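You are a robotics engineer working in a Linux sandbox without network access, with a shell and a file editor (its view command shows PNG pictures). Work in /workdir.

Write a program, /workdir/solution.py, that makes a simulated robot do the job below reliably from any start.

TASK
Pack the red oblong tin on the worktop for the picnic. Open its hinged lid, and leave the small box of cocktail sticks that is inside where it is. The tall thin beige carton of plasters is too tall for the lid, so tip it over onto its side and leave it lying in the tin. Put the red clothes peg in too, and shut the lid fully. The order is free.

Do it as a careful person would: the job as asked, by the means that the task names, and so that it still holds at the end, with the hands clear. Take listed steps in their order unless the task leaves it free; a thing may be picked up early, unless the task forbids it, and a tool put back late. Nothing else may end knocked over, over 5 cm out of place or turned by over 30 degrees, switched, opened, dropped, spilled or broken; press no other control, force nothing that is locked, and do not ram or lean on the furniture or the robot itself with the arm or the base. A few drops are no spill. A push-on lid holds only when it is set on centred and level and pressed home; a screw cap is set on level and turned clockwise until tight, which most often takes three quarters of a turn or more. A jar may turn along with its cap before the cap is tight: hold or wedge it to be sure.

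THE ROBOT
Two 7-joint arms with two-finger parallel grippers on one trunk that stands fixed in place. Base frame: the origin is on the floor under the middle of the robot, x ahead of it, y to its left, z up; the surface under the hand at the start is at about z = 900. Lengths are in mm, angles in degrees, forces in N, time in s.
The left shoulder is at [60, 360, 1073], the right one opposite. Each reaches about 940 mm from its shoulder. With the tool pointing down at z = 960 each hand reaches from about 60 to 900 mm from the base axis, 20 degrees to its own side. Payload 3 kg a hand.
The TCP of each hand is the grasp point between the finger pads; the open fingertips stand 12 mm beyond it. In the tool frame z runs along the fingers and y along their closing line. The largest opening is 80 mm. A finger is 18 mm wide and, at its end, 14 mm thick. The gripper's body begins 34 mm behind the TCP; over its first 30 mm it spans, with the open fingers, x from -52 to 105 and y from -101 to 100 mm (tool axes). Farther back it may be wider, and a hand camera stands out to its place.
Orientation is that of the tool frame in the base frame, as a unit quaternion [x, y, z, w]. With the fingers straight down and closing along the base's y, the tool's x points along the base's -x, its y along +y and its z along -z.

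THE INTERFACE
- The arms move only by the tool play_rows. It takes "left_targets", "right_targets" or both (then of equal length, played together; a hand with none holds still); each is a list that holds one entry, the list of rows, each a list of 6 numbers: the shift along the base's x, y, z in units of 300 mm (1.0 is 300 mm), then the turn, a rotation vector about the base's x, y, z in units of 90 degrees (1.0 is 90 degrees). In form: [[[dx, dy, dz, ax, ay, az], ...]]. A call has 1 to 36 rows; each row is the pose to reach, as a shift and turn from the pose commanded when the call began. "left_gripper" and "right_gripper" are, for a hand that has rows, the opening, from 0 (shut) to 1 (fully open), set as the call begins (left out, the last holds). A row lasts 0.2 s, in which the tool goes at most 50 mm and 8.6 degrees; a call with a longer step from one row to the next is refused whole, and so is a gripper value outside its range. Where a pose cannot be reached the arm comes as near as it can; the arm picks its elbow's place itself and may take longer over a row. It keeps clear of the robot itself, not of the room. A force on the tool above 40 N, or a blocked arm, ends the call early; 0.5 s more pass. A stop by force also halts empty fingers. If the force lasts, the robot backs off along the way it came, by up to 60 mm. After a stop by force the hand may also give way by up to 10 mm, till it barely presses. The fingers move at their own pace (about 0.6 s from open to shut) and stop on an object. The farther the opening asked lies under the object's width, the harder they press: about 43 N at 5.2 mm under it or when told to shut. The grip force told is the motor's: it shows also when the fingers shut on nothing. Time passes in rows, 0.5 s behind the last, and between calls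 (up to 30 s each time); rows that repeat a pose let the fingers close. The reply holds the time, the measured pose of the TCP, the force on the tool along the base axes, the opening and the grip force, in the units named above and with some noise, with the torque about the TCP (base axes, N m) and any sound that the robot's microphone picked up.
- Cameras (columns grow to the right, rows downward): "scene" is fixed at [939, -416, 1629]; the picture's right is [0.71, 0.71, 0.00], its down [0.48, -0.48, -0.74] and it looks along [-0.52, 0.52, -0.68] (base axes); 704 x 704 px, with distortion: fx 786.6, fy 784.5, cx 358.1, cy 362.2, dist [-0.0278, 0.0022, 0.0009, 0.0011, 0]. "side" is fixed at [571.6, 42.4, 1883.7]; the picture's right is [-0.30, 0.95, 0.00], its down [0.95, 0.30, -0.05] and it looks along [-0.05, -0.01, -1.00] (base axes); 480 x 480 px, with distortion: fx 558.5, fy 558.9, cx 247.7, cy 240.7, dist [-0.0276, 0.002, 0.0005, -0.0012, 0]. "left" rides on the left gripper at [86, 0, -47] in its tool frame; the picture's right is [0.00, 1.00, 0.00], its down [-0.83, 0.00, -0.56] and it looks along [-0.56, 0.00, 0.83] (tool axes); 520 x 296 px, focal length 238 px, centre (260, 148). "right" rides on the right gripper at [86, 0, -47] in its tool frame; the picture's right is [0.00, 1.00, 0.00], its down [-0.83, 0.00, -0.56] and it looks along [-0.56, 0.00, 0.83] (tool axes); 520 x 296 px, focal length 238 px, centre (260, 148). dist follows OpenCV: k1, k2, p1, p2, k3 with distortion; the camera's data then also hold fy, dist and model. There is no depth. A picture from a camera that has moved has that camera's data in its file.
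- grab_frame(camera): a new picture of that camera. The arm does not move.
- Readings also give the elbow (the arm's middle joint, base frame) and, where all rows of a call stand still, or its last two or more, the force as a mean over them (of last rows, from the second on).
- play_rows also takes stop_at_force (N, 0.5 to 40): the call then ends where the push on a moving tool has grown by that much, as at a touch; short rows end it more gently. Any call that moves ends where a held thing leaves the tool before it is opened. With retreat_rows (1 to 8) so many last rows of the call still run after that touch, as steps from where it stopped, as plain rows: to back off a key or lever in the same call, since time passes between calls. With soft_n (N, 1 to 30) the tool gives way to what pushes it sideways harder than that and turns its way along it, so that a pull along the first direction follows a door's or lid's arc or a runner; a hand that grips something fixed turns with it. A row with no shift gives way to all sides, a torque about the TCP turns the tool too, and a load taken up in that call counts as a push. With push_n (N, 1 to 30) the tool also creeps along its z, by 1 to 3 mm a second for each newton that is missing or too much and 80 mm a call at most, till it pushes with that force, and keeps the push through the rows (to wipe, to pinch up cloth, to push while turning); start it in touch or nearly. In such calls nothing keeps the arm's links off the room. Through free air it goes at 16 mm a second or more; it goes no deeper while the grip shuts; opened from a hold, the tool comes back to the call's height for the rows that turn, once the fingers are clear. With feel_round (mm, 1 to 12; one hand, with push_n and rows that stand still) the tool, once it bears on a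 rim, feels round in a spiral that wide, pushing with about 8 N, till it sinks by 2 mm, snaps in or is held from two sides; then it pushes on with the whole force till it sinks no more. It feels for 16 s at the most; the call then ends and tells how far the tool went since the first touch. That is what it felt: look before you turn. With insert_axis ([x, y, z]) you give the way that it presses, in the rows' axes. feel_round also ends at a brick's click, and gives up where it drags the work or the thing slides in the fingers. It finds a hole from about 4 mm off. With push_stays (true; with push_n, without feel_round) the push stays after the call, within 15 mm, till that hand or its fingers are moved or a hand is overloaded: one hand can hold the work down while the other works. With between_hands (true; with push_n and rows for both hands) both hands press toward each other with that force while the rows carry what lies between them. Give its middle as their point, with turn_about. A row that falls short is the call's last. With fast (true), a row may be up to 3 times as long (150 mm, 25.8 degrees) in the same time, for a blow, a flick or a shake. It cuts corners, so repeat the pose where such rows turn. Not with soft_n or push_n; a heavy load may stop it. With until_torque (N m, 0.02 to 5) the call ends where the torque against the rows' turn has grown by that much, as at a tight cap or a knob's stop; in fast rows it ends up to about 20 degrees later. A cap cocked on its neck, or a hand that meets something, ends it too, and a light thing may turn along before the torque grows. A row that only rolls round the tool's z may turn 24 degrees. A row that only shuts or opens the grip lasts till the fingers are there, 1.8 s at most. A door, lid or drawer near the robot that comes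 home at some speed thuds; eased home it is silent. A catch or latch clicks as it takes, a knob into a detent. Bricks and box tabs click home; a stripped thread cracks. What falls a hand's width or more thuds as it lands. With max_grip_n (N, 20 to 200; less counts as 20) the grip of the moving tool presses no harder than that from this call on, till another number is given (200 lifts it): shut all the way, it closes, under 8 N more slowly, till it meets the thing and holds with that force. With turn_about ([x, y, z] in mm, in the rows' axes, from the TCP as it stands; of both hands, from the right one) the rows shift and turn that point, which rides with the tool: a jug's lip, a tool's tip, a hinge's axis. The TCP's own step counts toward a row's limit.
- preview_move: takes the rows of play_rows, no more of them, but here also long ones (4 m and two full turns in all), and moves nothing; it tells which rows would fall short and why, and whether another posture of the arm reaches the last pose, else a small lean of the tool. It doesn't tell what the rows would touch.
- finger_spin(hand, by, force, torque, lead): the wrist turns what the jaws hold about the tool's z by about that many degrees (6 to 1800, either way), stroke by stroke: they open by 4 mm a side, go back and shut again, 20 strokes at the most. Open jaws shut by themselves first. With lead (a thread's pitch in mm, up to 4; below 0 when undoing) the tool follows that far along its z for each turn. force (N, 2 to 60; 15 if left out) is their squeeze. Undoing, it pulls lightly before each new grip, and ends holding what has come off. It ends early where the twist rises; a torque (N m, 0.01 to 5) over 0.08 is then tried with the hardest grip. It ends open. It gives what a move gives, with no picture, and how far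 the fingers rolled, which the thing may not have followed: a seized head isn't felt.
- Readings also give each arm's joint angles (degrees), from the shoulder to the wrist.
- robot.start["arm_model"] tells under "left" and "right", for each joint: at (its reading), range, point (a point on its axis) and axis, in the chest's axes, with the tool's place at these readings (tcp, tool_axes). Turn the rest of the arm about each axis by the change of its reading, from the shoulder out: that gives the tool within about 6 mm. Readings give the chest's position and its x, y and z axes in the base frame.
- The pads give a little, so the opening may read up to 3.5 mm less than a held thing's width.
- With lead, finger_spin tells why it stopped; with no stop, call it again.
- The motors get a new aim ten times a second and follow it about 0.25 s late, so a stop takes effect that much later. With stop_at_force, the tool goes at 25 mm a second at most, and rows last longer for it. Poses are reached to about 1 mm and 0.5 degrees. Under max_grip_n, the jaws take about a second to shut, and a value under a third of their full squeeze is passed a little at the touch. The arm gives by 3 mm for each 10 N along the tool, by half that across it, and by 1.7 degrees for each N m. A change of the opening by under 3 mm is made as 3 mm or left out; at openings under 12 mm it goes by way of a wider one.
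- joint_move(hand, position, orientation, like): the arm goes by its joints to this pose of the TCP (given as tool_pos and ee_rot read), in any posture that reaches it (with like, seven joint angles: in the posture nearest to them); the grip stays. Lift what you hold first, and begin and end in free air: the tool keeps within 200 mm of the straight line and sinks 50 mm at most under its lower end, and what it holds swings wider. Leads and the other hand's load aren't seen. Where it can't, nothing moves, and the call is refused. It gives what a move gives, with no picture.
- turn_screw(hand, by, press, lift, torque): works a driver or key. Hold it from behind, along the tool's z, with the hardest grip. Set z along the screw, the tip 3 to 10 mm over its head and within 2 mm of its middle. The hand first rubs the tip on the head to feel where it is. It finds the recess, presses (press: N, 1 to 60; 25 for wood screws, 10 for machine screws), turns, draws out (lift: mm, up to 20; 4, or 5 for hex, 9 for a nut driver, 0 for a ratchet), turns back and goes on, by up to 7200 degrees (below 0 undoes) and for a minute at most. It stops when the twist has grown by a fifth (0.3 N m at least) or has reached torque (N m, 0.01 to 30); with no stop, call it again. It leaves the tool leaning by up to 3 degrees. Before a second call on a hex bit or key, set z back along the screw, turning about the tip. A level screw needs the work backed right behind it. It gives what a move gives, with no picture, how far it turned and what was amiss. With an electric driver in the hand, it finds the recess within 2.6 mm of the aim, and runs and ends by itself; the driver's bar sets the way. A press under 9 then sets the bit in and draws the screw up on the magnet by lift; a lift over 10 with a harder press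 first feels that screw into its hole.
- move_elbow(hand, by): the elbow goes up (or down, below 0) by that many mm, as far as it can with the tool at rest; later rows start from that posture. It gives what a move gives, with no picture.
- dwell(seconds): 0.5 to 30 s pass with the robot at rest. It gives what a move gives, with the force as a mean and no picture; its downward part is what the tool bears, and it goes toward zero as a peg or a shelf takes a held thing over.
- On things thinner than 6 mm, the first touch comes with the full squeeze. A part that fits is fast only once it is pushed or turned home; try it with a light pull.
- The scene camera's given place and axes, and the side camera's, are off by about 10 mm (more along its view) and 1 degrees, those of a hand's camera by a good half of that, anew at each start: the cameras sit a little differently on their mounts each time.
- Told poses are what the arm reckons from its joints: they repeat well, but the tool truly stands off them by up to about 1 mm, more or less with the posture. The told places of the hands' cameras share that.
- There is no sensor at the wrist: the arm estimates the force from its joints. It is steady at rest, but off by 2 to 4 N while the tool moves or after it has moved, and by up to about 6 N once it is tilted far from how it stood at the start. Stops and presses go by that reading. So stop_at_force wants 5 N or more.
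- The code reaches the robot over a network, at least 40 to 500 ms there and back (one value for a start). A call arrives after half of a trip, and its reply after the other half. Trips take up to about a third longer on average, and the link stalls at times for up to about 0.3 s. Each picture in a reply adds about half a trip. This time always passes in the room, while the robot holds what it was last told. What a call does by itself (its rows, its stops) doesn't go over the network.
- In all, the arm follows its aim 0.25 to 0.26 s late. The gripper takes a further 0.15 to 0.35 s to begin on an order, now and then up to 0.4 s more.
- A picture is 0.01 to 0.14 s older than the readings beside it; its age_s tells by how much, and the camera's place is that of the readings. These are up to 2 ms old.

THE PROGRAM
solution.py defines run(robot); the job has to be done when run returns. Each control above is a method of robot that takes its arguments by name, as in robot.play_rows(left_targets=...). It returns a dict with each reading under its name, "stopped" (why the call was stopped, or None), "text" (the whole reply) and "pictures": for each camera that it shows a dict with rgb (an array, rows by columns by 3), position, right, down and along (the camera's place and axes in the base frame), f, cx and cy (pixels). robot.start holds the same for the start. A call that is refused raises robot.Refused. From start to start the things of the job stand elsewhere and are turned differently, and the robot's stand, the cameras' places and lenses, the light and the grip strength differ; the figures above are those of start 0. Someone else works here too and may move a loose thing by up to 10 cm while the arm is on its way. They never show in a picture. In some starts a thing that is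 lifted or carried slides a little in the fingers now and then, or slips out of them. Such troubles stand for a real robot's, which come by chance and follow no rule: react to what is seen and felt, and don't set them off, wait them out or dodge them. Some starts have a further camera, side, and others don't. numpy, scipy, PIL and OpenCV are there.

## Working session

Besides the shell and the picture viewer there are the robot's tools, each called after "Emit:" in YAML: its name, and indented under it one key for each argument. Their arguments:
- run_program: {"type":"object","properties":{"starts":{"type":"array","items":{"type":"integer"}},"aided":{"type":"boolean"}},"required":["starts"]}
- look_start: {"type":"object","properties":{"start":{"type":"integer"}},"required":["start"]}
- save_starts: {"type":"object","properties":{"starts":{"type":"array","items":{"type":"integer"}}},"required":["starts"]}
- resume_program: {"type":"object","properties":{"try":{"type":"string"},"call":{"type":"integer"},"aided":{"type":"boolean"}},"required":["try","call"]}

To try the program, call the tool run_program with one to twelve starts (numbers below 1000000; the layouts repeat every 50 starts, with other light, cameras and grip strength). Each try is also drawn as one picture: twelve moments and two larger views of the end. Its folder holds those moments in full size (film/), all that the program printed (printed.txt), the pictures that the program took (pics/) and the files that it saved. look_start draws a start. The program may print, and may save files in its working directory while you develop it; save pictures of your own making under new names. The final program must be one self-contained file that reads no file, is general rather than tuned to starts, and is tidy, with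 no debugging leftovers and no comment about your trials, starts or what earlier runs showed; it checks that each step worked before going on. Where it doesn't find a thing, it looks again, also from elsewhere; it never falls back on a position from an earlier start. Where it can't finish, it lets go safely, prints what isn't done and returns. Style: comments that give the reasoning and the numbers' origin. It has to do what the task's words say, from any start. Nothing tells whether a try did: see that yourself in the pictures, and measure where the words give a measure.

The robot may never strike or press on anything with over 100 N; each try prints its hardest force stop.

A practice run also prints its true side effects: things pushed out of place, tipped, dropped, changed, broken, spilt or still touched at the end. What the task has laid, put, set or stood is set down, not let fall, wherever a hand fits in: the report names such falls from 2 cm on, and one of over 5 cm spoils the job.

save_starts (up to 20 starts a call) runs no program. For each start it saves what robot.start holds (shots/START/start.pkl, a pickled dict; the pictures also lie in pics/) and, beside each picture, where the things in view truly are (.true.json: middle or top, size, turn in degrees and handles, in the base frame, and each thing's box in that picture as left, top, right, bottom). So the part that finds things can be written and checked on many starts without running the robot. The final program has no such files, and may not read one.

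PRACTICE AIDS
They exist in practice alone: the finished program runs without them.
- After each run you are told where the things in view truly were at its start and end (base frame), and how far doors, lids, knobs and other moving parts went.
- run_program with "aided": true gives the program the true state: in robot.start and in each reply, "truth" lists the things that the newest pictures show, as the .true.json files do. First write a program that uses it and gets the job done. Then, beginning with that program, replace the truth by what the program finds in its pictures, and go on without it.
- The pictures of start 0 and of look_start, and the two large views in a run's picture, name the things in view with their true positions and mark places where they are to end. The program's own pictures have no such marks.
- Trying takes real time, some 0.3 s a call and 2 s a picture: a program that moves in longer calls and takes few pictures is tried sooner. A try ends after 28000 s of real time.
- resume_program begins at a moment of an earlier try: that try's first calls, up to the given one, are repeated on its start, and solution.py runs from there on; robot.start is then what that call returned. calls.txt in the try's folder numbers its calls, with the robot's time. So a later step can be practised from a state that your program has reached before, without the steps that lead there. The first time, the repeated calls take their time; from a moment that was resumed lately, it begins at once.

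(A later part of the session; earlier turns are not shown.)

```bash
cd /workdir; cat parts/80_job.py
```

```text
# ----------------------------------------------------------------- the job

# For the left hand, mirrored for the right: x, y, z, yaw, lean. The views overlap widely
# and come from all round, and the hand stays above the open lid (220 mm).
SURVEY = [(590, 120, 1200, 55, 0), (560, 380, 1200, 0, 0), (640, 170, 1200, -90, 0), (650, 220, 1170, 180, 30)]
PARK = (420, 500, 1250, -45, 0)
SIZES = {"carton": (UPRIGHT, ON_SIDE, FLAT), "peg": (PEG,), "sticks": (STICKS,)}
LAYERS = {"carton": card_layers, "peg": red_layers}
LAYERS_ON_LID = {"carton": bright_layers, "peg": lid_layers}
LAYERS_IN_TIN = {"carton": bright_layers, "peg": red_layers, "sticks": green_layers}


def posture(hand, x, y, z, yaw, lean):
    return placed(x, SIDE[hand] * y, z, SIDE[hand] * yaw) @ leaning(lean)


class Job:
    def __init__(self, robot):
        self.arms = Arms(robot)
        self.scene = None
        self.at_work = "right"      # the other hand is parked
        self.tab_missed = []        # the tin's supposed poses where no tab was felt

    # ---- getting about

    def way_to(self, hand, pose):
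        """Empty, the hand crosses above the upright carton's height, wherever that may be."""
        boxes = self.scene.boxes() if self.scene else [(shift(700, 0, TOP), (2000, 3000, 2))]
        return route(hand, self.arms.pose(hand), pose, hand_balls(80), boxes, np.arange(1075, 1300, 30))

    def follow(self, hand, legs, pace, **options):
        for leg in legs:
            if self.arms.short_of(hand, leg[-1]) > 1.5:
                self.arms.move(hand, leg, pace, **options)
                if self.arms.reading["stopped"]:
                    raise Mishap(f"the {hand} hand met something or lost what it held")

    def park(self):
        self.go(self.at_work, posture(self.at_work, *PARK))
        if self.arms.wound(self.at_work):
            self.arms.unwind(self.at_work)

    def use(self, hand):
        if hand != self.at_work:
            self.park()
            self.at_work = hand

    def go(self, hand, pose, opening=80):
        self.use(hand)
        legs = self.way_to(hand, pose)
        if legs is None:
            raise Mishap(f"the {hand} hand has no clear way")
        self.follow(hand, legs[:1], 40)
        self.follow(hand, legs[1:], 40, **{f"{hand}_gripper": opening / 80})
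        if abs(self.arms.width(hand) - opening) > 3:
            self.arms.grip(hand, opening)

    def reachable(self, hand, way):
        self.use(hand)
        legs = self.way_to(hand, way[0])
        return legs is not None and self.arms.reaches(hand, [*legs[1][::6], legs[1][-1], *way])

    # ---- looking

    def look_at(self, target, toward=Z):
        """A list of the one view of a point, empty if no hand gets there."""
        plan = plan_look(self.scene, target, toward, (self.at_work, {h: self.arms.pose(h) for h in SIDE}))
        if plan is None:
            return []
        self.go(*plan)
        return [self.arms.look(plan[0])]

    def survey(self, aside):
        """Look over the whole worktop, from places shifted aside by so many mm, and find everything afresh."""
        views = []
        for hand in sorted(SIDE, key=lambda h: (h == self.at_work) == (self.scene is None)):
            for place in SURVEY:
                self.go(hand, shift(y=SIDE[hand] * aside) @ posture(hand, *place))
                views.append(self.arms.look(hand))
        if self.scene is None:
            self.arms.mounts = calibrate(views)
        front, back = self.scene[:2] if self.scene else free_strip(views)
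        area = shift((front + back) / 2 + 5), (back - front + 30, 1200)
        tin, angle, quality = find_tin(views, area)
        note("tin", tin, angle, quality)
        if quality < 0.4:
            raise Mishap("the tin isn't to be seen")
        scene = self.scene or Scene(front, back, tin, angle, {})
        self.scene = scene.without(*set(scene.things) - set(scene.inside())).with_tin(tin, angle)
        if angle >= AJAR:
            self.look_inside()
        for name in ("carton", "peg"):
            if name not in self.scene.things:
                self.find_outside(name, views, area)
        if angle == 0:
            self.find_front(views)

    def find_front(self, views):
        """The tab is on the wall that bears the lettering: its contrast is 0.16 and more, the
        plain wall's under 0.08. A side where the fingers have missed the tab comes second."""
        def promise(tin):
            misses = sum(mismatch(tin, tried, BODY) < 10 for tried in self.tab_missed)
            return -misses, lettering(views, tin, hidden) or 0.12

        tins, hidden = [self.scene.tin, self.scene.tin @ turn(Z, 180)], [*map(solid, self.scene.loose())]
        for tin in sorted(tins, key=lambda t: t[0, 0]):
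            if all(lettering(views, t, hidden) is None for t in tins):
                views = views + self.look_at(apply(tin, np.array([(65, 0, 45)]))[0], tin[:3, 0] + 1.4 * Z)
        note("lettering", [lettering(views, t, hidden) for t in tins])
        self.scene = self.scene.with_tin(max(tins, key=promise), 0.0)

    def find_outside(self, name, views, area):
        """Where the views don't show the thing, look straight down at more places. What
        has slipped while it was carried across the shut tin may lie on the lid."""
        middle, tin = (self.scene.front + self.scene.back) / 2, self.scene.tin
        searches = [([], TOP, area), (grid([middle], (-380, -130, 130, 380), [TOP]), TOP, area)]
        if self.scene.angle == 0:
            searches.append(([tin[:3, 3]], ON_LID, (tin, (130, 180))))
        best = None, FAIR
        for places, base, area in searches:
            if best[1] < SURE:
                views = views + [view for place in places for view in self.look_at(place)]
                layers, hidden = self.sight(name, base)
                best = max(best, find_thing(views, layers, SIZES[name], base, area, hidden, 10), key=lambda f: f[1])
                note(name, *best)
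        if best[0] is None:
            raise Mishap(f"the {name} isn't to be seen")
        self.scene = self.scene.having(name, best[0])

    def sight(self, name, base):
        """The layers that show a thing resting at this height, and what may hide it."""
        return (LAYERS_ON_LID[name], []) if base > TOP + RIM else (LAYERS[name], self.scene.tin_solids())

    def look_inside(self):
        """Measure the open tin and what lies in it. What was seen there before may now be hidden."""
        views = self.look_at(self.scene.tin[:3, 3])
        self.scene = self.scene.with_tin(*self.refit_tin(views))
        for name, sizes in SIZES.items():
            if name not in self.scene.things:
                thing, quality = find_thing(views, LAYERS_IN_TIN[name], sizes, TOP + FLOOR, (self.scene.tin, (110, 160)), [], 4)
                note("inside", name, thing, quality, None if thing is None else inverse(self.scene.tin) @ thing.pose)
                if quality > FAIR and self.scene.in_tin(thing.pose):
                    self.scene = self.scene.having(name, thing)

    def refit_tin(self, views, hidden=()):
        tin, angle, quality = fit_tin(views, self.scene.tin, self.scene.angle, [*map(solid, self.scene.loose()), *hidden], 4.0)
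        note("tin", tin, angle, quality)
        if quality < 0.35:
            raise Mishap("the tin isn't where it was")
        return tin, angle

    def check_tin(self, view, hidden=()):
        """From close by only a part of the tin shows and its fit is good to just 3 mm, so a
        smaller change isn't believed. Gives the lid's angle."""
        tin, angle = self.refit_tin([view], hidden)
        if np.linalg.norm((tin - self.scene.tin)[:, 3]) > 4 or mismatch(tin, self.scene.tin, BODY) > 7:
            self.scene = self.scene.with_tin(tin, self.scene.angle)
        return angle

    def refit_thing(self, name, view):
        """Measure a thing on the worktop from close by. One that was pushed along itself
        still fits its old place fairly well, so the surroundings are searched too."""
        old = self.scene.things[name]
        layers, hidden = self.sight(name, base_of(old))
        thing, quality = fit_thing([view], layers, old, hidden)
        rival, rival_quality = find_thing([view], layers, [old.size], base_of(old), (old.pose, (130, 130)), hidden, 3)
        note(name, thing, quality, rival, rival_quality)
        if quality < 0.4 or rival_quality > quality + 0.1 and np.linalg.norm((rival.pose - thing.pose)[:, 3]) > 6:
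            raise Mishap(f"the {name} isn't where it was")
        self.scene = self.scene.having(name, thing)
        return thing

    # ---- handling

    def check_grip(self, name, hand, grasp):
        """The pads give by up to 3.5 mm, and the peg tapers."""
        note("width", self.arms.width(hand), grasp.width)
        if abs(self.arms.width(hand) - grasp.width) > 5:
            raise Mishap(f"the {name} isn't in the fingers as it should be")

    def take(self, name, hand, grasp):
        """Grip a thing and lift it by 20 mm. Gives the tool's pose at the grip."""
        self.go(hand, self.scene.things[name].pose @ grasp.reach @ STAND_OFF, grasp.opening)
        tool = self.refit_thing(name, self.arms.look(hand)).pose @ grasp.reach
        try:
            # The last 3 mm go slower still, as the fingertips may reach the worktop.
            if (self.arms.feel(hand, tool @ shift(z=-55), tool @ shift(z=-3)) > 4
                    or self.arms.feel(hand, tool, pace=1.0) > 4):
                raise Mishap(f"the fingers met something on their way to the {name}")
            self.arms.grip(hand, 0)
            self.arms.look(hand)  # dev
            self.check_grip(name, hand, grasp)
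        except Mishap:
            self.release(hand, grasp.opening)
            raise
        if self.arms.feel(hand, shift(z=20) @ tool) > 4 or self.arms.reading["stopped"]:
            self.arms.grip(hand, 0)         # if the thing has stayed behind, the fingers are still closing
        return tool

    def carry(self, name, hand, held, goal):
        for leeway in LEEWAYS:
            scene = self.scene._replace(back=self.scene.back + leeway.deeper)
            legs = carrying(scene, name, hand, self.arms.pose(hand), held, goal, leeway.height + 25)
            if legs:
                return self.follow(hand, legs, 25)
        raise Mishap(f"there is no clear way for the {name}")

    def put(self, name, hand, grasp, goal):
        """Carry the held thing to above its goal, lower it, let go and draw back."""
        held = Thing(inverse(grasp.hold), self.scene.things[name].size)
        self.arms.look(hand)  # dev
        self.check_grip(name, hand, grasp)
        self.carry(name, hand, held, goal)
        view = self.arms.look(hand)
        self.check_grip(name, hand, grasp)
        if self.scene.in_tin(goal):
            in_tin = inverse(self.scene.tin) @ goal
            self.check_tin(view, [apply(view.tool, solid(held))])
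            goal = self.scene.tin @ in_tin
        tool = goal @ inverse(held.pose)
        above = shift(z=lowering(self.scene, goal, held.size)) @ tool
        short = self.arms.feel(hand, above, tool)
        note("put short", short, self.arms.reading["stopped"])
        # A thing that has slid down in the fingers touches up to 27 mm early, but the sticks' box is 25 mm high.
        if short > (20 if self.scene.in_tin(goal) else 28):
            self.arms.feel(hand, above)
            raise Mishap(f"the {name} met something on its way down")
        self.release(hand, self.arms.width(hand) + PLAY)
        self.scene = self.scene.having(name, settled(Thing(goal, held.size)))

    def put_back(self, name, hand, grasp, taken):
        """Set a held thing down where it was taken or, failing that, on what is below it."""
        try:
            self.put(name, hand, grasp, taken @ inverse(grasp.hold))
        except Mishap:
            if self.arms.grip(hand, 0) > 4:
                self.arms.feel(hand, shift(z=TOP + 10 - self.arms.pose(hand)[2, 3]) @ self.arms.pose(hand))
                self.release(hand, self.arms.width(hand) + PLAY)

    def release(self, hand, opening):
        self.arms.grip(hand, opening)
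        self.arms.feel(hand, self.arms.pose(hand) @ STAND_OFF)

    def transfer(self, name, move):
        """Make a move, and see that the thing has ended where it should."""
        hand, grasp, goal = move
        note("move", name, hand, goal, grasp.cost, goal @ grasp.hold)
        taken = self.take(name, hand, grasp)
        try:
            self.put(name, hand, grasp, goal)
        except Mishap:
            if self.arms.grip(hand, 0) > 4:       # right after a slip, the fingers are still closing
                self.put_back(name, hand, grasp, taken)
            raise
        if not self.scene.in_tin(goal):
            self.refit_thing(name, self.arms.look(hand))
            return
        self.scene = self.scene.without(name)
        self.look_inside()
        if name not in self.scene.things:
            raise Mishap(f"the {name} isn't to be seen in the tin")

    def approach_lid(self, manner, end, opening):
        """Measure the lid from close by and bring the fingers to its tab. Gives the hand and its way on."""
        hand, lean, flip = plan_lid(self.scene, manner, end, self.reachable)
        note("lid", hand, lean, flip)
        self.go(hand, manner(self.scene.tin, lean, flip, self.scene.angle, end)[0] @ STAND_OFF, 45)
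        angle = self.check_tin(self.arms.look(hand))
        self.scene = self.scene._replace(angle=angle)
        way = manner(self.scene.tin, lean, flip, self.scene.angle, end)
        self.arms.move(hand, [way[0] @ shift(z=-50)], 10, **{f"{hand}_gripper": opening / 80})
        if self.arms.feel(hand, way[0]) > 5:
            self.arms.feel(hand, way[0] @ STAND_OFF)
            raise Mishap("the fingers met something on their way to the tab")
        return hand, way[1:]

    def lift_lid(self):
        """Raise the lid by its tab, pinched so lightly (2.2 mm under its width) that it swivels between the pads."""
        hand, way = self.approach_lid(leading, STEEP, 45)
        try:
            if self.arms.grip(hand, TAB[1] - 2.2) < TAB[1] - 0.8:
                self.tab_missed.append(self.scene.tin)
                raise Mishap("the tab isn't between the fingers")
            short = self.arms.move(hand, way, 7.0, stop_at_force=12)
            note("lid short", short, self.arms.width(hand), self.arms.reading["stopped"])
            self.scene = self.scene._replace(angle=STEEP)
            if short > 12 or self.arms.width(hand) < TAB[1] - 0.8:
                raise Mishap("the lid didn't go all the way up")
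        finally:
            self.arms.grip(hand, 45)
            self.arms.feel(hand, self.arms.pose(hand) @ shift(z=-30))

    def push_lid(self):
        """Open the steep lid fully. Led by the tab so far, it would drag the light tin along."""
        hand, way = self.approach_lid(pushing, OPEN, 0)
        short = self.arms.move(hand, way, 7.0, stop_at_force=12)
        note("push short", short, self.arms.reading["stopped"])
        self.arms.feel(hand, self.arms.pose(hand) @ shift(z=-30))
        self.scene = self.scene._replace(angle=OPEN)
        self.look_inside()

    def shut_lid(self):
        """Push the lid over and home. The fingers' height then tells if it is: 2 mm are 1 degree."""
        hand, way = self.approach_lid(shutting, 0.0, 0)
        short = self.arms.move(hand, way[:-1], 7.0, stop_at_force=12)
        note("shut short", short, self.arms.reading["stopped"])
        for force in (8, 24) if short < 20 else ():     # the task gives 24 N as the most that a clip takes
            self.arms.move(hand, [shift(z=-12) @ way[-1]], 5.0, stop_at_force=force)
            gape = self.arms.pose(hand)[2, 3] - way[-1, 2, 3]
            note("gape", gape, self.arms.reading[f"{hand}_contact_force"], self.arms.reading["stopped"])
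            self.arms.move(hand, [way[-1] @ shift(z=-30)], 10)
            if abs(gape) < 3.5:
                self.scene = self.scene._replace(angle=0.0)
                return
        self.arms.feel(hand, self.arms.pose(hand) @ shift(z=-30))
        raise Mishap("the lid isn't shut fully")

    # ---- the order of things

    def waiting(self):
        """What is yet to be packed. A carton that stands in the tin doesn't count as packed."""
        packed = [n for n in self.scene.inside() if self.scene.things[n].size != UPRIGHT] if self.scene else []
        return [name for name in ("carton", "peg") if name not in packed]

    def setting_out(self, scene):
        """A thing that has to be moved on the worktop before it can be packed, and that move."""
        for name in self.waiting():
            move = plan_move(scene, name, self.reachable)
            if move and not scene.in_tin(move.goal):
                return name, move
        return None

    def step(self):
        """Do the next thing that the scene calls for. Tells whether that was the last."""
        if self.arms.wound(self.at_work):
            self.park()
        waiting = self.waiting()
        if not waiting:
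            self.shut_lid()
        elif self.scene.angle < STEEP - 15:
            # The open lid is in the way, so things are set out before it goes up.
            chore = self.setting_out(self.scene)
            self.transfer(*chore) if chore else self.lift_lid()
        elif self.scene.angle < AJAR:
            self.push_lid()
        else:
            self.pack(waiting if len(waiting) == 1 or carton_first(self.scene) else waiting[::-1])
        return not waiting

    def pack(self, names):
        """Bring the first thing that can be moved nearer to being packed."""
        for name in names:
            move = plan_move(self.scene, name, self.reachable)
            if move:
                return self.transfer(name, move)
        if not self.setting_out(self.scene._replace(angle=0.0)):
            raise GiveUp(f"no hand can bring the {names[0]} into the tin")
        return self.shut_lid()          # only the lid is in the way

    def work(self):
        for attempt in range(12):
            try:
                self.survey((0, 40, -30)[attempt % 3])
                for _ in range(14):
                    if self.step():
                        return
            except Mishap as mishap:
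                print(f"Looking again: {mishap}.")
                note("MISHAP", mishap)
        raise GiveUp("too much went wrong")


def run(robot):
    job = Job(robot)
    try:
        job.work()
    except GiveUp as reason:
        undone = [f"packing the {name}" for name in job.waiting()] + ["shutting the lid on them"]
        print(f"Not done: {', '.join(undone)}; {reason}.")
    try:
        job.park()
    except Mishap as reason:
        print(f"Not done: drawing the hand back; {reason}.")
```

```bash
cd /workdir; cat parts/30_view.py parts/40_find.py
```

```text
# ------------------------------------------------------------------ seeing

CAMERA = shift(86, 0, -47)      # in the tool frame; from the task, as are its axes
CAMERA[:3, :3] = unit(np.array([(0, 1, 0), (-0.83, 0, -0.56), (-0.56, 0, 0.83)])).T

CELL = 2.0                      # a map of the worktop's plane within the arms' reach
MAP = grid(np.arange(400, 960, CELL), np.arange(-660, 660, CELL), [TOP]).reshape(-1, 660, 3)


def blur(image, sigma):
    return cv2.GaussianBlur(image, (0, 0), sigma)


def lookup(image, pixels):
    """The image's values at these pixel places, NaN outside it."""
    places = np.float32(np.clip(pixels, -9, 9999)).reshape(len(pixels), -1, 2)
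    values = cv2.remap(image, places, None, cv2.INTER_LINEAR, borderValue=(np.nan,) * 4)
    return values.reshape(pixels.shape[:-1] + image.shape[2:])


class View:
    """A hand camera's picture with the camera's pose (x right, y down, z along)."""

    def __init__(self, hand, picture, opening):
        self.hand, self.opening = hand, opening
        self.rgb = np.asarray(picture["rgb"], np.float32)
        self.f = picture["f"]
        self.centre = np.array([picture["cx"], picture["cy"]]) - 0.5
        self.told = shift(*picture["position"])
        self.told[:3, :3] = np.transpose([picture[k] for k in ("right", "down", "along")])
        self.pose = self.told
        self.tool = self.told @ inverse(CAMERA)

    def project(self, points):
        local = (points - self.pose[:3, 3]) @ self.pose[:3, :3]
        return self.f * local[..., :2] / np.maximum(local[..., 2:], 1.0) + self.centre

    def lay_flat(self, image, frame, size):
        """The image on a frame's x-y plane, in cells round its origin: x across, y down."""
        local = inverse(self.pose) @ frame @ shift(*(1 - np.array(size)) * CELL / 2)
        lens = np.array([[self.f, 0, self.centre[0]], [0, self.f, self.centre[1]], [0, 0, 1]])
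        return cv2.warpPerspective(image, lens @ local[:3, [0, 1, 3]] * (CELL, CELL, 1), size,
                                   flags=cv2.INTER_LINEAR | cv2.WARP_INVERSE_MAP, borderValue=(np.nan,) * 4)

    def on_plane(self, pixels, z):
        rays = np.column_stack([(pixels - self.centre) / self.f, np.ones(len(pixels))])
        rays = rays @ self.pose[:3, :3].T
        return self.pose[:3, 3] + rays * (z - self.pose[2, 3]) / rays[:, 2:]

    def hidden(self, solids):
        """The pixels that the fingers or these convex solids take up, with a margin."""
        gap = self.opening / 2
        finger = np.vstack([grid((-9, 9), (gap, gap + 14), [12]), grid((-11, 11), (gap, gap + 28), [-34])])
        mask = np.zeros(self.rgb.shape[:2], np.uint8)
        for points in [apply(self.tool, finger), apply(self.tool, finger * (1, -1, 1)), *solids]:
            pixels = np.clip(self.project(points), -9999, 9999).round().astype(np.int32)
            cv2.fillConvexPoly(mask, cv2.convexHull(pixels), 1)
        return cv2.dilate(mask, np.ones((5, 5))) > 0

    def grain(self):
        """The worktop's speckle on the map, free of shading."""
        grey = np.log(self.rgb.mean(2) + 10)
        return lookup(np.clip(blur(grey, 0.7) - blur(grey, 2.5), -0.1, 0.1), self.project(MAP))


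# What sets each thing off from its surroundings, as layers of a picture that
# step by about 1 at its edge. Ratios and logarithms take out the light's strength.

def red_layers(view):
    """Oranges, wood and warm shadows lack blue as well as green; red paint lacks both alike."""
    r, g, b = np.moveaxis(view.rgb, 2, 0)
    return np.clip((r - 2 * g + b) / (r + g + b + 20) / 0.2, 0, 1.5)[..., None]


def tin_layers(view):
    """From above, the open tin shows only a thin red rim round its dark inside."""
    return np.dstack([red_layers(view), 0.7 * np.log(view.rgb[..., 1] + 20)])


def green_layers(view):
    r, g, b = np.moveaxis(view.rgb, 2, 0)
    return np.clip((g - r + 0.2 * (g - b)) / (r + g + b + 20) / 0.035, -1.5, 1.5)[..., None]


def card_layers(view):
    """The card is only some 6 % pinker than the worktop, so brightness has to help.

    Nothing on the carton is strongly coloured: what is must make no edges of its own."""
    r, g, b = np.moveaxis(np.log(view.rgb + 10), 2, 0)
    redder, yellower = (c - np.median(c) for c in (r - g, g - b))
    pink = redder - 0.45 * yellower
    foreign = (abs(blur(pink, 1.5) - 0.06) > 0.14) | (abs(blur(yellower, 1.5)) > 0.3)
    return np.dstack([np.where(foreign, np.nan, g / 0.35), np.where(foreign, 0, pink / 0.06)])


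def bright_layers(view):
    """In or on the dark tin, the carton is simply the bright thing."""
    return np.log(view.rgb[..., 1:2] + 20) / 0.5


def lid_layers(view):
    """The peg is a stronger red than the lid; the lid's gloss adds to red and green alike."""
    return np.log(np.maximum(view.rgb[..., :1] - view.rgb[..., 1:2], 0) + 20) / 0.2


def match_grain(a, b, search, half=12):
    """Pairs of map places at which two pictures show the same patch of grain."""
    rim = half + search
    whole = ndimage.minimum_filter(np.isfinite(a + b), 2 * half + 1)
    a, b = np.nan_to_num(a), np.nan_to_num(b)
    pairs = []
    for i, j in itertools.product(*[range(rim, n - rim, 14) for n in a.shape]):
        if not whole[i, j]:
            continue
        score = cv2.matchTemplate(b[i - rim:i + rim + 1, j - rim:j + rim + 1],
                                  a[i - half:i + half + 1, j - half:j + half + 1], cv2.TM_CCOEFF_NORMED)
        _, best, _, (c, r) = cv2.minMaxLoc(score)
        if best > 0.5 and 0 < r < 2 * search and 0 < c < 2 * search:
            peak = [k - search + (lo - hi) / (2 * (lo + hi - 2 * best) - 1e-9)      # a parabola's top
                    for k, (lo, hi) in ((r, score[[r - 1, r + 1], c]), (c, score[r, [c - 1, c + 1]]))]
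            pairs.append([MAP[i, j], MAP[i, j] + CELL * np.array([*peak, 0])])
    return np.array(pairs).reshape(-1, 2, 3)


def calibrate(views):
    """Each hand camera's true pose relative to its told one.

    The mounts are off by some 6 mm and 0.6 degrees, but the hands' own poses are
    good to 1 mm. So the right mounts are those with which all pictures put each
    patch of the worktop's grain at one place."""
    def mount(params):
        found = {}
        for hand, p in zip(SIDE, params.reshape(2, 6)):
            found[hand] = shift(*6 * p[:3])
            found[hand][:3, :3] = Rotation.from_rotvec(0.6 * p[3:], degrees=True).as_matrix()
        for view in views:
            view.pose = view.told @ found[view.hand]
        return found

    def misfit(params):
        mount(params)
        apart = [(a.on_plane(pa, TOP) - b.on_plane(pb, TOP))[:, :2].ravel() for a, b, pa, pb in matches]
        return np.concatenate(apart + [0.3 * params])

    params = np.zeros(12)
    for search, outlier_mm in ((14, 3.0), (3, 0.7)):
        matches = []
        for (a, grain_a), (b, grain_b) in itertools.combinations([(v, v.grain()) for v in views], 2):
            pairs = match_grain(grain_a, grain_b, search)
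            matches.append((a, b, a.project(pairs[:, 0]), b.project(pairs[:, 1])))
        params = least_squares(misfit, params, loss="cauchy", f_scale=outlier_mm).x
    return mount(params)


def free_strip(views):
    """The x of the worktop's front edge and of the row of crockery at its back.

    Only on bare worktop does the grain agree from picture to picture."""
    agree = np.zeros(MAP.shape[:2])
    for a, b in itertools.combinations([v.grain() for v in views], 2):
        both = np.isfinite(a + b)
        a, b = np.where(both, a, 0), np.where(both, b, 0)
        agree = np.maximum(agree, blur(a * b, 4) / np.sqrt(blur(a * a, 4) * blur(b * b, 4) + 1e-9))
    bare = agree[:, abs(MAP[0, :, 1]) < 520] > 0.6
    front = np.argmax(bare.mean(1) > 0.5) + 2       # the window blurs each border by 4 mm or so
    depths = np.cumprod(bare[front + 5:], 0).sum(0) * CELL + 10
    # Shorter runs end at the things of the job, longer ones pass between the crockery.
    if np.mean(depths > 200) < 0.25:
        raise Mishap("the worktop wasn't made out")
    return MAP[front, 0, 0], MAP[front, 0, 0] + np.percentile(depths[depths > 200], 25)


SURE, FAIR = 0.55, 0.48         # true outlines fit at 0.5 to 0.8, chance ones at up to 0.46


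def search_tops(views, layers, size, top, area, hidden, count):
    """Likely places (x, y, yaw) of a box in an area (pose, extent): where its top's four edges show.

    Each picture is laid flat at that height. Averaging the steps along an edge
    before taking their size cancels the worktop's speckle."""
    middle, extent = area
    images = [np.where(v.hidden(hidden)[..., None], np.nan, np.atleast_3d(blur(layers(v), 1.0))) for v in views]
    halves = [round(s / CELL / 2) for s in size[:2]]
    found = []
    for yaw in np.arange(0, 180, 7.5):
        frame = placed(*middle[:2, 3], top, yaw)
        cells = tuple(int(n) for n in (abs(frame[:2, :2].T @ middle[:2, :2]) @ extent + size[0]) / CELL + 6)
        steps, seen = np.zeros((2, *cells[::-1]), np.float32), 1.0
        for view, image in zip(views, images):
            flat = view.lay_flat(image, frame, cells)
            seen += np.isfinite(view.lay_flat(view.rgb[..., 0], frame, cells))
            for axis, window in enumerate([(2 * halves[0] - 1, 1), (1, 2 * halves[1] - 1)]):
                step = cv2.patchNaNs(cv2.Sobel(flat, -1, axis, 1 - axis, ksize=1), 0)
                step = np.atleast_3d(cv2.blur(step, window))
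                steps[axis] += np.tanh(np.sqrt(np.einsum("ijk,ijk->ij", step, step)))
        # The root favours four fair edges over one strong line.
        score = sum(np.roll(np.sqrt(steps[axis] / seen), way * halves[1 - axis], axis) for axis in (0, 1) for way in (-1, 1))
        peaks = np.argwhere((score == cv2.dilate(score, np.ones((9, 9)))) & (score > 0))
        places = apply(frame, np.pad((peaks[:, ::-1] - (np.array(cells) - 1) / 2) * CELL, ((0, 0), (0, 1))))
        within = (2 * abs(apply(inverse(middle), places)[:, :2]) < extent).all(1)
        found += [(score[i, j], *p[:2], yaw) for (i, j), p in zip(peaks[within], places[within])]
    best = []
    for _, x, y, yaw in sorted(found, reverse=True):
        if all(np.hypot(x - u, y - v) > 8 or abs((yaw - w + 90) % 180 - 90) > 15 for u, v, w in best):
            best.append((x, y, yaw))
            if len(best) == count:
                break
    return best


def fit(views, layers, model, start, scales, hidden=(), first_step=2.0):
    """The parameters near start with which a model's outline lies on edges in the views.

    model gives a list of convex solids for stacks of parameters; scales is the change
    of each that moves the outline by about 1 mm. Also gives how well the part in view
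    fits (0 to 1) and how many whole outlines that part comes to."""
    best = np.array(start, float)
    around = grid(*[range(-2, 3)] * len(best)) * scales
    centre = len(around) // 2
    along = np.linspace(0.06, 0.94, 16)[:, None]
    prepared = [(view, layers(view), np.float32(view.hidden(hidden))) for view in views]
    for step in first_step / 2 ** np.arange(4):
        trials = best + step * around
        solids = model(*trials.T)
        score, seen, outlines = np.zeros(len(trials)), 1e-6, 0.0
        for (view, image, mask), points in itertools.product(prepared, solids):
            depth = ((points[centre] - view.pose[:3, 3]) @ view.pose[:3, 2]).mean()
            hull = cv2.convexHull(np.float32(view.project(points[centre])), returnPoints=False)[:, 0]
            ends = view.project(points[:, hull])[:, :, None]
            edges = np.roll(ends, 1, 1) - ends
            places = ends + along * edges
            visible = lookup(mask, places[centre]) < 0.5
            for other in [s for s in solids if s is not points]:        # only the joint outline counts
                cover = cv2.convexHull(np.float32(view.project(other[centre])))
                visible &= [[cv2.pointPolygonTest(cover, p, True) < 0 for p in edge] for edge in places[centre].tolist()]
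            if depth < 30 or not visible.any():
                continue
            reach = np.clip(step * view.f / depth, 1.3, 8)
            soft = blur(image, 0.5 * reach)
            across = reach * unit(edges[..., ::-1] * (1, -1))
            steps = np.nan_to_num(lookup(soft, places + across) - lookup(soft, places - across))
            steps = steps.reshape(*places.shape[:3], -1) * visible[..., None]
            mean = steps.sum(2) / np.maximum(visible.sum(1), 1)[:, None]
            lengths = np.linalg.norm(edges[centre, :, 0], axis=1)
            weights = lengths * visible.mean(1)
            # A single layer is high on the thing, so there the step's sign counts.
            score += np.tanh(mean[..., 0] if image.shape[2] == 1 else np.linalg.norm(mean, axis=2)) @ weights
            seen += weights.sum()
            outlines += weights.sum() / lengths.sum() / len(solids)
        best = trials[np.argmax(score)] if score.any() else best
    return best, score.max() / seen, outlines


def standing(size, base):
    """The model of a thing that rests on a level surface."""
    return lambda x, y, yaw: [apply(placed(x, y, base + size[2] / 2, yaw), shape_of(size))]


def fit_tin(views, tin, angle, hidden=(), first_step=2.0):
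    """The tin's pose and lid angle near the given ones, and how well they fit."""
    def model(x, y, yaw, lid=0.0):
        pose = placed(x, y, TOP, yaw)
        parts = [apply(pose, BODY), apply(lid_pose(pose, lid), LID)]
        return parts if angle else [np.concatenate(parts, -2)]

    count = 4 if angle else 3
    found, quality, _ = fit(views, tin_layers, model, (*tin[:2, 3], heading(tin), angle)[:count],
                            (1, 1, 0.6, 0.6)[:count], hidden, first_step)
    return placed(*found[:2], TOP, found[2]), found[3] if angle else 0.0, quality


def find_tin(views, area):
    """The shut or open tin anywhere in an area. A shut one may come out back to front."""
    fits = []
    for layers, top, angles in ((red_layers, LID_TOP, [0]), (tin_layers, RIM, [OPEN, 75, 45, 20])):
        for x, y, yaw in search_tops(views, layers, (180, 130), TOP + top, area, [], 2):
            fits += [fit_tin(views, placed(x, y, TOP, yaw + way), angle)
                     for angle in angles for way in ((90, -90) if angle else [90])]
    return max(fits, key=lambda f: f[2])


def lettering(views, tin, hidden):
    """How strongly the wall at the tin's +x is patterned, or None if no view shows it."""
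    wall = apply(tin, grid([65], np.arange(-50, 50, CELL), np.arange(20, 66, CELL))).reshape(50, -1, 3)
    found = []
    for view in views:
        pixels = view.project(wall)
        green = np.log(lookup(np.where(view.hidden(hidden), np.nan, view.rgb[..., 1]), pixels) + 10)
        if unit(view.pose[:3, 3] - wall[25, 11]) @ tin[:3, 0] > 0.15 and np.isfinite(green).all():
            found.append(np.std(green - blur(green, 3)))
    return max(found, default=None)


def fit_thing(views, layers, thing, hidden, first_step=2.0):
    """A resting thing near the given pose, and how well it fits."""
    pose, size = thing
    (x, y, yaw), quality, outlines = fit(views, layers, standing(size, base_of(thing)), (*pose[:2, 3], heading(pose)),
                                         (1, 1, 115 / size[0]), hidden, first_step)
    return Thing(placed(x, y, pose[2, 3], yaw), size), quality * min(outlines / 0.5, 1)


def find_thing(views, layers, sizes, base, area, hidden, count):
    """The best fit of a thing of one of these sizes on a level surface, and its quality."""
    best = None, 0.0
    for size in sizes:
        for x, y, yaw in search_tops(views, layers, size, base + size[2], area, hidden, count):
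            fits = [fit_thing(views, layers, Thing(placed(x, y, base + size[2] / 2, yaw + way), size), hidden)
                    for way in ((0, 180) if size == PEG else [0])]
            best = max([best, *fits], key=lambda f: f[1])
            if best[1] > SURE:
                return best
    return best
```

```bash
cd /workdir; cat parts/50_arm.py parts/70_robot.py; cat tail.py; cat build.sh; cat dev.py
```

```text
# ------------------------------------------------------------------ the arm
# From the robot's arm model: the tool's axis passes the forearm's end at 88 mm,
# 207 mm behind the TCP; upper arm and forearm are 327 and 393 mm long.

def shoulder(hand):
    return np.array([60, 360 * SIDE[hand], 1073])


def wrist_frame(hand, places, axes):
    """For TCP places and tool axes: a frame at the forearm's end, with z along the tool
    and x toward it, and the sine of the wrist's bend. The elbow is taken to be up."""
    knuckle = places - 207 * axes
    out = knuckle - shoulder(hand)
    span = np.clip(np.linalg.norm(out, axis=-1, keepdims=True) - 75, 200, 719)
    dip = np.arccos((span ** 2 + 393 ** 2 - 327 ** 2) / (2 * span * 393)) + np.radians(12)
    out = unit(out)
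    forearm = np.cos(dip) * out - np.sin(dip) * unit(Z - out[..., 2:] * out)
    across = np.cross(axes, forearm)
    toward = unit(np.cross(across, axes))
    frame = shift(*np.moveaxis(knuckle - 88 * toward, -1, 0))
    frame[..., :3, :3] = np.stack([toward, unit(across), axes], -1)
    return frame, np.linalg.norm(across, axis=-1)


def last_joint(hand, poses):
    """The last joint's angle, which can go from -209 to 119 degrees."""
    frame, _ = wrist_frame(hand, poses[..., :3, 3], poses[..., :3, 2])
    return (SIDE[hand] * (180 - heading(inverse(frame) @ poses)) + 225) % 360 - 225


def spare_reach(hand, frame):
    return 712 - np.linalg.norm(frame[..., :3, 3] - shoulder(hand), axis=-1)


def ease(hand, poses):
    """The least reserve, in mm of reach or degrees of a wrist joint; below 0 is too little."""
    frame, bend = wrist_frame(hand, poses[..., :3, 3], poses[..., :3, 2])
    roll = 156 - abs(last_joint(hand, poses) + 45)
    return np.minimum.reduce([spare_reach(hand, frame), roll, np.degrees(np.arcsin(np.minimum(bend, 1))) - 25])


def leaning(lean, flip=0):
    """A tool that points down, its body leaning toward +x; unflipped, the camera is on -x."""
    return turn(Y, np.add(lean, 180)) @ turn(Z, flip)


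# The hand and wrist as balls (x, y, z, radius), after the task's figures and the pictures.
PALM = np.vstack([grid((-14, 0, 14), np.linspace(-89, 89, 17), [-45], [12]),
                  grid([0], np.linspace(-72, 72, 7), (-66, -92), [31]),
                  grid([-36], (-6, 6), (-52, -68, -84), [17]),          # the black box
                  [(93, 0, -58, 22), (70, 0, -80, 10), (50, 0, -95, 10)],       # camera and stalk
                  grid([0], [0], (-130, -165, -205, -245), [47]),
                  grid([0], (-62, 62), [-130], [32])])
FINGER = np.vstack([grid((-5, 5), (4, 10), (7.5, 1, -6), [4.5]), grid([0], (9, 17), (-18, -28), [10])])
WRIST = np.array([(44, 0, 0, 49), (0, -12, 0, 48), (0, 20, 0, 50), (0, 55, 0, 52), (0, 86, 0, 47), (-50, 70, -22, 48)])


def hand_balls(opening):
    finger = FINGER + (0, opening / 2, 0, 0)
    return np.vstack([PALM, finger, finger * (1, -1, 1, 1)])


def thing_balls(thing):
    """Balls of 5 mm that fill a thing's box, close enough for no wall to pass between."""
    points = grid(*[np.linspace(5 - s / 2, s / 2 - 5, int(s / 15) + 2) for s in thing.size])
    return np.pad(apply(thing.pose, points), ((0, 0), (0, 1)), constant_values=5)


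def gap(centres, radii, boxes):
    """The least distance from a set of balls to the boxes, for each of a stack of sets."""
    least = np.full(centres.shape[:-2], np.inf)
    for pose, size in boxes:
        out = abs((centres - pose[:3, 3]) @ pose[:3, :3]) - np.divide(size, 2)
        outside = np.maximum(out, 0)
        distance = np.sqrt(np.einsum("...i,...i", outside, outside)) + np.minimum(out.max(-1), 0)
        least = np.minimum(least, (distance - radii).min(-1))
    return least


def clearance(hand, poses, balls, boxes):
    frame, _ = wrist_frame(hand, poses[..., :3, 3], poses[..., :3, 2])
    wrist = WRIST[:, :3] * (1, SIDE[hand], 1)       # its motor stands out toward the other arm
    centres = np.concatenate([apply(poses, balls[:, :3]), apply(frame, wrist)], -2)
    return gap(centres, np.r_[balls[:, 3], WRIST[:, 3]], boxes)


def line(a, b, mm=20.0, degrees=4.0):
    """Poses on the straight way from a (left out) to b."""
    move = b[:3, 3] - a[:3, 3]
    spin = Rotation.from_matrix(b[:3, :3] @ a[:3, :3].T).as_rotvec(degrees=True)
    count = int(max(np.linalg.norm(move) / mm, np.linalg.norm(spin) / degrees)) + 1
    share = np.arange(1, count + 1)[:, None] / count
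    poses = shift(*(a[:3, 3] + share * move).T)
    poses[:, :3, :3] = Rotation.from_rotvec(share * spin, degrees=True).as_matrix() @ a[:3, :3]
    return poses


def sweep(hand, a, b, height, bow):
    """Three legs from a to b: up to a height, across on a way that bows out sideways, down.

    The last joint turns evenly on the way across, so it never meets its stops, and
    places out of reach are drawn in toward the shoulder."""
    def poses(places, share):
        axes = unit(a[:3, 2] + share * (b[:3, 2] - a[:3, 2]))
        beyond = np.maximum(-spare_reach(hand, wrist_frame(hand, places, axes)[0]), 0)[:, None]
        places = places - 1.15 * beyond * unit((places - shoulder(hand)) * (1, 1, 0))
        made = wrist_frame(hand, places, axes)[0] @ turn(Z, 180 - SIDE[hand] * (first + share[:, 0] * (last - first)))
        made[:, :3, 3] = places
        return made

    def shares(count):
        return np.linspace(0, 1, int(count) + 2)[:, None]

    first, last = last_joint(hand, a), last_joint(hand, b)
    start, end = a[:3, 3], b[:3, 3]
    up, over = (np.maximum(p, (-np.inf, -np.inf, height)) for p in (start, end))
    tilt = np.degrees(np.arccos(np.clip(a[:3, 2] @ b[:3, 2], -1, 1)))
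    rise, fall = shares((up - start)[2] / 20), shares((over - end)[2] / 20)
    run = shares(max(np.hypot(np.linalg.norm(over - up), 2.5 * bow) / 20, np.hypot(last - first, tilt) / 4))
    aside = bow * np.sin(np.pi * run) * unit(np.cross(Z, over - up))
    return (poses(start + rise * (up - start), 0 * rise), poses(up + run * (over - up) + aside, run),
            poses(over + fall * (end - over), 0 * fall + 1))


def route(hand, a, b, balls, boxes, heights, over_x=-np.inf):
    """The lowest and straightest clear sweep from a to b that stays beyond over_x, or None.

    Across, it keeps 12 mm from everything; up and down may be as tight as the ends are."""
    tight = np.minimum(clearance(hand, np.array([a, b]), balls, boxes) - 1, 1.5)
    over_x = min(over_x, a[0, 3] - 5, b[0, 3] - 5)
    for height, bow in sorted(grid(heights, (0, 70, -70, 140, -140)), key=lambda c: c[0] + 0.5 * abs(c[1])):
        legs = sweep(hand, a, b, height, bow)
        if legs[1][:, 0, 3].min() >= over_x and all(
                ease(hand, legs[i][1:]).min() > -6 and clearance(hand, legs[i], balls, boxes).min() > need
                for i, need in ((1, 12), (0, tight[0]), (2, tight[1]))):
            return legs
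    return None


# --------------------------------------------------------------- the robot

HAND = cuboid((60, 60, 60))     # points round the TCP, by which two of its poses are compared


class Arms:
    """The robot's controls in terms of poses."""

    def __init__(self, robot):
        self.robot, self.reading = robot, robot.start
        self.mounts = dict.fromkeys(SIDE, np.eye(4))
        self.unreached = []         # (hand, pose) where an arm fell short

    def pose(self, hand):
        pose = shift(*self.reading[f"{hand}_tool_pos"])
        pose[:3, :3] = Rotation.from_quat(self.reading[f"{hand}_ee_rot"]).as_matrix()
        return pose

    def width(self, hand):
        return self.reading[f"{hand}_width"]

    def rows(self, hand, poses):
        """Rows count from the commanded pose, but a stop resets that; the measured one
        is always within 1 mm of it."""
        start, poses = self.pose(hand), np.array(poses)
        turns = Rotation.from_matrix(poses[:, :3, :3] @ start[:3, :3].T).as_rotvec(degrees=True)
        for before, now in zip(turns, turns[1:]):       # a turn goes on past 180 degrees
            now -= 360 * unit(now) * (np.linalg.norm(now - before) > 180)
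        return {f"{hand}_targets": [np.hstack([(poses[:, :3, 3] - start[:3, 3]) / 300, turns / 90]).tolist()]}

    def call(self, control, **arguments):
        try:
            return getattr(self.robot, control)(**arguments)
        except self.robot.Refused as reason:
            raise Mishap(f"the robot refused ({reason})") from None

    def move(self, hand, poses, pace=40.0, **options):
        """Go through the poses at about pace mm a row. Gives how far short of the last it ends."""
        way = [self.pose(hand), *poses]
        fine = np.concatenate([way[:1], *[line(a, b, pace / 6, pace / 36) for a, b in zip(way, way[1:])]])
        turns = Rotation.from_matrix(fine[1:, :3, :3] @ np.swapaxes(fine[:-1, :3, :3], 1, 2)).magnitude()
        steps = np.maximum(np.linalg.norm(np.diff(fine[:, :3, 3], axis=0), axis=1), 6 * np.degrees(turns))
        rows = fine[1:][np.diff(np.cumsum(steps) // pace, append=np.inf) > 0]
        # With 20 rows a call, no row's turn from the call's start comes to 180 degrees.
        for part in np.split(rows, range(20, len(rows), 20)):
            self.reading = self.call("play_rows", **self.rows(hand, part), **options)
            if self.reading["stopped"]:
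                break
            if self.short_of(hand, part[-1]) > 15:
                self.unreached.append((hand, way[-1]))
                raise Mishap(f"the {hand} hand didn't get where it was sent")
        return self.short_of(hand, way[-1])

    def short_of(self, hand, pose):
        return mismatch(self.pose(hand), pose, HAND)

    def feel(self, hand, *poses, pace=5.0):
        """A slow move that ends at a touch; under 6 N the force's own drift would end it."""
        return self.move(hand, poses, pace, stop_at_force=6)

    def grip(self, hand, opening):
        """Set the fingers, with the least force that can be asked for. Gives their width."""
        for _ in range(2):      # a jolt halts them half-way
            self.reading = self.call("play_rows", **self.rows(hand, [self.pose(hand)] * 8), max_grip_n=20,
                                     **{f"{hand}_gripper": min(opening / 80, 1)})
            if not self.reading["stopped"]:
                break
        return self.width(hand)

    def wound(self, hand):
        """The arm picks its own posture. Move by move the elbow leans over, and the
        first and third joints wind against each other toward their stops."""
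        first, _, third = self.reading[f"{hand}_joint angles"][:3]
        return abs(first - third) > 70

    def unwind(self, hand):
        """Back to the posture with the elbow up. This needs free air all round the hand."""
        self.reading = self.call("joint_move", hand=hand, position=self.reading[f"{hand}_tool_pos"],
                                 orientation=self.reading[f"{hand}_ee_rot"],
                                 like=[0, -30, 0, 120, 0, 90, self.reading[f"{hand}_joint angles"][6]])

    def reaches(self, hand, poses):
        """Whether the arm itself finds that it can go through the poses from where it is."""
        if any(h == hand and mismatch(np.array(poses), pose, HAND).min() < 15 for h, pose in self.unreached):
            return False
        picked = np.array(poses)[np.unique(np.linspace(0, len(poses) - 1, 36).round().astype(int))]
        try:
            return f"{hand} hand would fall short" not in self.call("preview_move", **self.rows(hand, picked))
        except Mishap:          # the way is too long to preview
            return False

    def look(self, hand):
        view = View(hand, self.call("grab_frame", camera=hand)["pictures"][hand], self.width(hand))
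        view.pose = view.told @ self.mounts[hand]
        return view




# ---- dev tail
import pickle, time as _time, traceback
_LOG, _VIEWS, _J = [], [], []
def _fmt(v):
    if isinstance(v, str) and v.startswith('stopped in'): return 'STOP'
    if isinstance(v, Thing): return _fmt(v.pose) + 'h%d' % v.size[2]
    if isinstance(v, np.ndarray) and v.shape == (4, 4):
        return '(%.1f %.1f %.1f|%.1f p%.1f)' % (*v[:3, 3], heading(v), np.degrees(np.arcsin(np.clip(-v[2, 0], -1, 1))))
    if isinstance(v, (float, np.floating)): return '%.2f' % v
    if isinstance(v, (list, tuple, np.ndarray)): return '[' + ' '.join(_fmt(x) for x in v) + ']'
    return str(v)
def note(*a):
    t = _J[0].arms.reading['time_s'] if _J else 0
    _LOG.append('%5.0f v%d ' % (t, len(_VIEWS) - 1) + ' '.join(_fmt(v) for v in a))
class _Spy:
    def __init__(s, r): s.r = r; s.start = r.start; s.Refused = r.Refused; s.calls = []
    def __getattr__(s, n):
        def f(**k):
            out = getattr(s.r, n)(**k)
            s.calls.append((n, k, {a: b for a, b in out.items() if a != 'pictures'}))
            if n == 'grab_frame':
                h = k['camera']; j = _J[0]
                _VIEWS.append(dict(hand=h, picture=out['pictures'][h], truth=out.get('truth'), width=j.arms.width(h), scene=None if j.scene is None else tuple(j.scene[:4]) + ({n: tuple(t) for n, t in j.scene.things.items()},),
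                                   where=[f.name for f in traceback.extract_stack()[-6:-2]], call=len(s.calls)))
            if n == 'preview_move' and any('fall short' in a for a in out): note('PREVIEW', out['text'][:300])
            if n == 'play_rows' and (out['stopped'] or 'short' in out['text'] or 'sound' in out['text'] or 'hear' in out['text']):
                note('call', len(s.calls), (out['stopped'] or '')[:70], {a: str(b)[:150] for a, b in out.items() if a not in s.start and a not in ('truth', 'stopped') and 'allow' not in a and 'stopped' not in a and 'mean' not in a})
            return out
        return f
_run, _init = run, Job.__init__
def _new_init(self, robot):
    _init(self, robot); _J.append(self)
Job.__init__ = _new_init
def run(robot):
    spy = _Spy(robot); t0 = _time.process_time()
    try:
        _run(spy)
    except Exception:
        note(traceback.format_exc()); print('CRASH', traceback.format_exc()[-300:])
    finally:
        note('cpu', _time.process_time() - t0)
        open('log.txt', 'w').write('\n'.join(_LOG) + '\n')
        pickle.dump(dict(views=_VIEWS, mounts=_J[0].arms.mounts, calls=spy.calls), open('log.pkl', 'wb'))
cd /workdir; python3 -c "import dev" && cat main.py tail.py > solution.py && python3 -m pyflakes solution.py 2>/dev/null; wc -l solution.py
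import glob, pickle, json, time, sys, os, numpy as np, cv2
np.set_printoptions(precision=2, suppress=True, linewidth=200)
src=''.join(open(f).read() for f in sorted(glob.glob('/workdir/parts/*.py'))).rstrip()+'\n'
open('/workdir/main.py','w').write(src)
from main import *
import main as M, gt
IDS=[0,3,4,7,10,13,16,22,30,33,34,39]
def survey(i):
    return [View(h,p,80) for h,p,t in pickle.load(open(f'/workdir/runs/006_start{i}/views.pkl','rb'))]
def calibrated(i):
    v=survey(i); m=pickle.load(open(f'/workdir/my/mounts{i}.pkl','rb'))
    for x in v: x.pose=x.told@m[x.hand]
    return v
def true_scene(i):
    T=gt.things(i); t=T['crackers tin']; c=T['fabric plasters box']; p=T['clothes peg']
    pc=apply(placed(*p['centre'],p['yaw']),np.array([[0,-4.3,0]]))[0]
    return placed(*t['centre'][:2],TOP,t['yaw']-90), Thing(placed(*c['centre'],c['yaw']),UPRIGHT), Thing(placed(pc[0],pc[1],905.5,p['yaw']),PEG)
def draw(v,solids,img=None,sc=1):
    im=np.ascontiguousarray(v.rgb[...,::-1].astype(np.uint8)) if img is None else np.repeat(np.nan_to_num(np.clip(img,0,1)*255,nan=100).astype(np.uint8)[...,None],3,2)
    im=cv2.resize(im,None,fx=sc,fy=sc,interpolation=cv2.INTER_LINEAR)
    for s in solids:
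        cv2.polylines(im,[cv2.convexHull(np.round(np.clip((v.project(s)+.5)*sc-.5,-9999,9999)*8).astype(np.int32))],True,(0,255,0),1,cv2.LINE_AA,3)
    return im
def sheet(ims,cols,out='my/a.png'):
    H=max(i.shape[0] for i in ims); W=max(i.shape[1] for i in ims)
    ims=[cv2.copyMakeBorder(i,0,H-i.shape[0],0,W-i.shape[1],0) for i in ims]
    while len(ims)%cols: ims.append(ims[0]*0)
    cv2.imwrite(out,np.vstack([np.hstack(ims[i:i+cols]) for i in range(0,len(ims),cols)]))
def err(a,b,sym=360):
    d=a[:3,3]-b[:3,3]; return '(%.1f %.1f %.1f°)'%(d[0],d[1],(heading(a)-heading(b)+sym/2)%sym-sym/2)
def load_run(name):
    L=pickle.load(open(f'/workdir/runs/{name}/log.pkl','rb')); V=[]
    for d in L['views']:
        v=View(d['hand'],d['picture'],d['width']); v.pose=v.told@L['mounts'][v.hand]; v.where=d['where']; v.call=d['call']
        s=d['scene']; v.scene=None if s is None else Scene(*s[:4],{n:Thing(*t) for n,t in s[4].items()})
        t=d['truth']; t=t['things'] if isinstance(t,dict) else (t or [])
        v.truth={}
        for x in t:
            if 'centre' in x: v.truth.setdefault(x['name'],x)
        V.append(v)
    return V,L['calls']
def bgr(v): return np.ascontiguousarray(v.rgb[...,::-1].astype(np.uint8))
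def show(r,a,b,thing='clothes peg'):
    V,C=load_run(r); print(r)
    for n in range(a,b+1):
        name,k,o=C[n-1]
        if name=='play_rows':
            h='left' if 'left_targets' in k else 'right'
            print(' ',n,h[0],len(k[h+'_targets'][0]),*[y if 'gripper' in x else x[:4] for x,y in k.items() if 'targets' not in x],'t',o['time_s'],o[h+'_tool_pos'],'F',o[h+'_contact_force'],'w',o[h+'_width'],(o['stopped'] or '')[11:60],o.get('heard') or '')
        elif name=='grab_frame':
            print(' ',n,'look v%d'%[v.call for v in V].index(n),[(x['centre'],x['yaw'],x.get('tilt')) for x in o['truth'] if x['name']==thing and 'centre' in x][:1])
```

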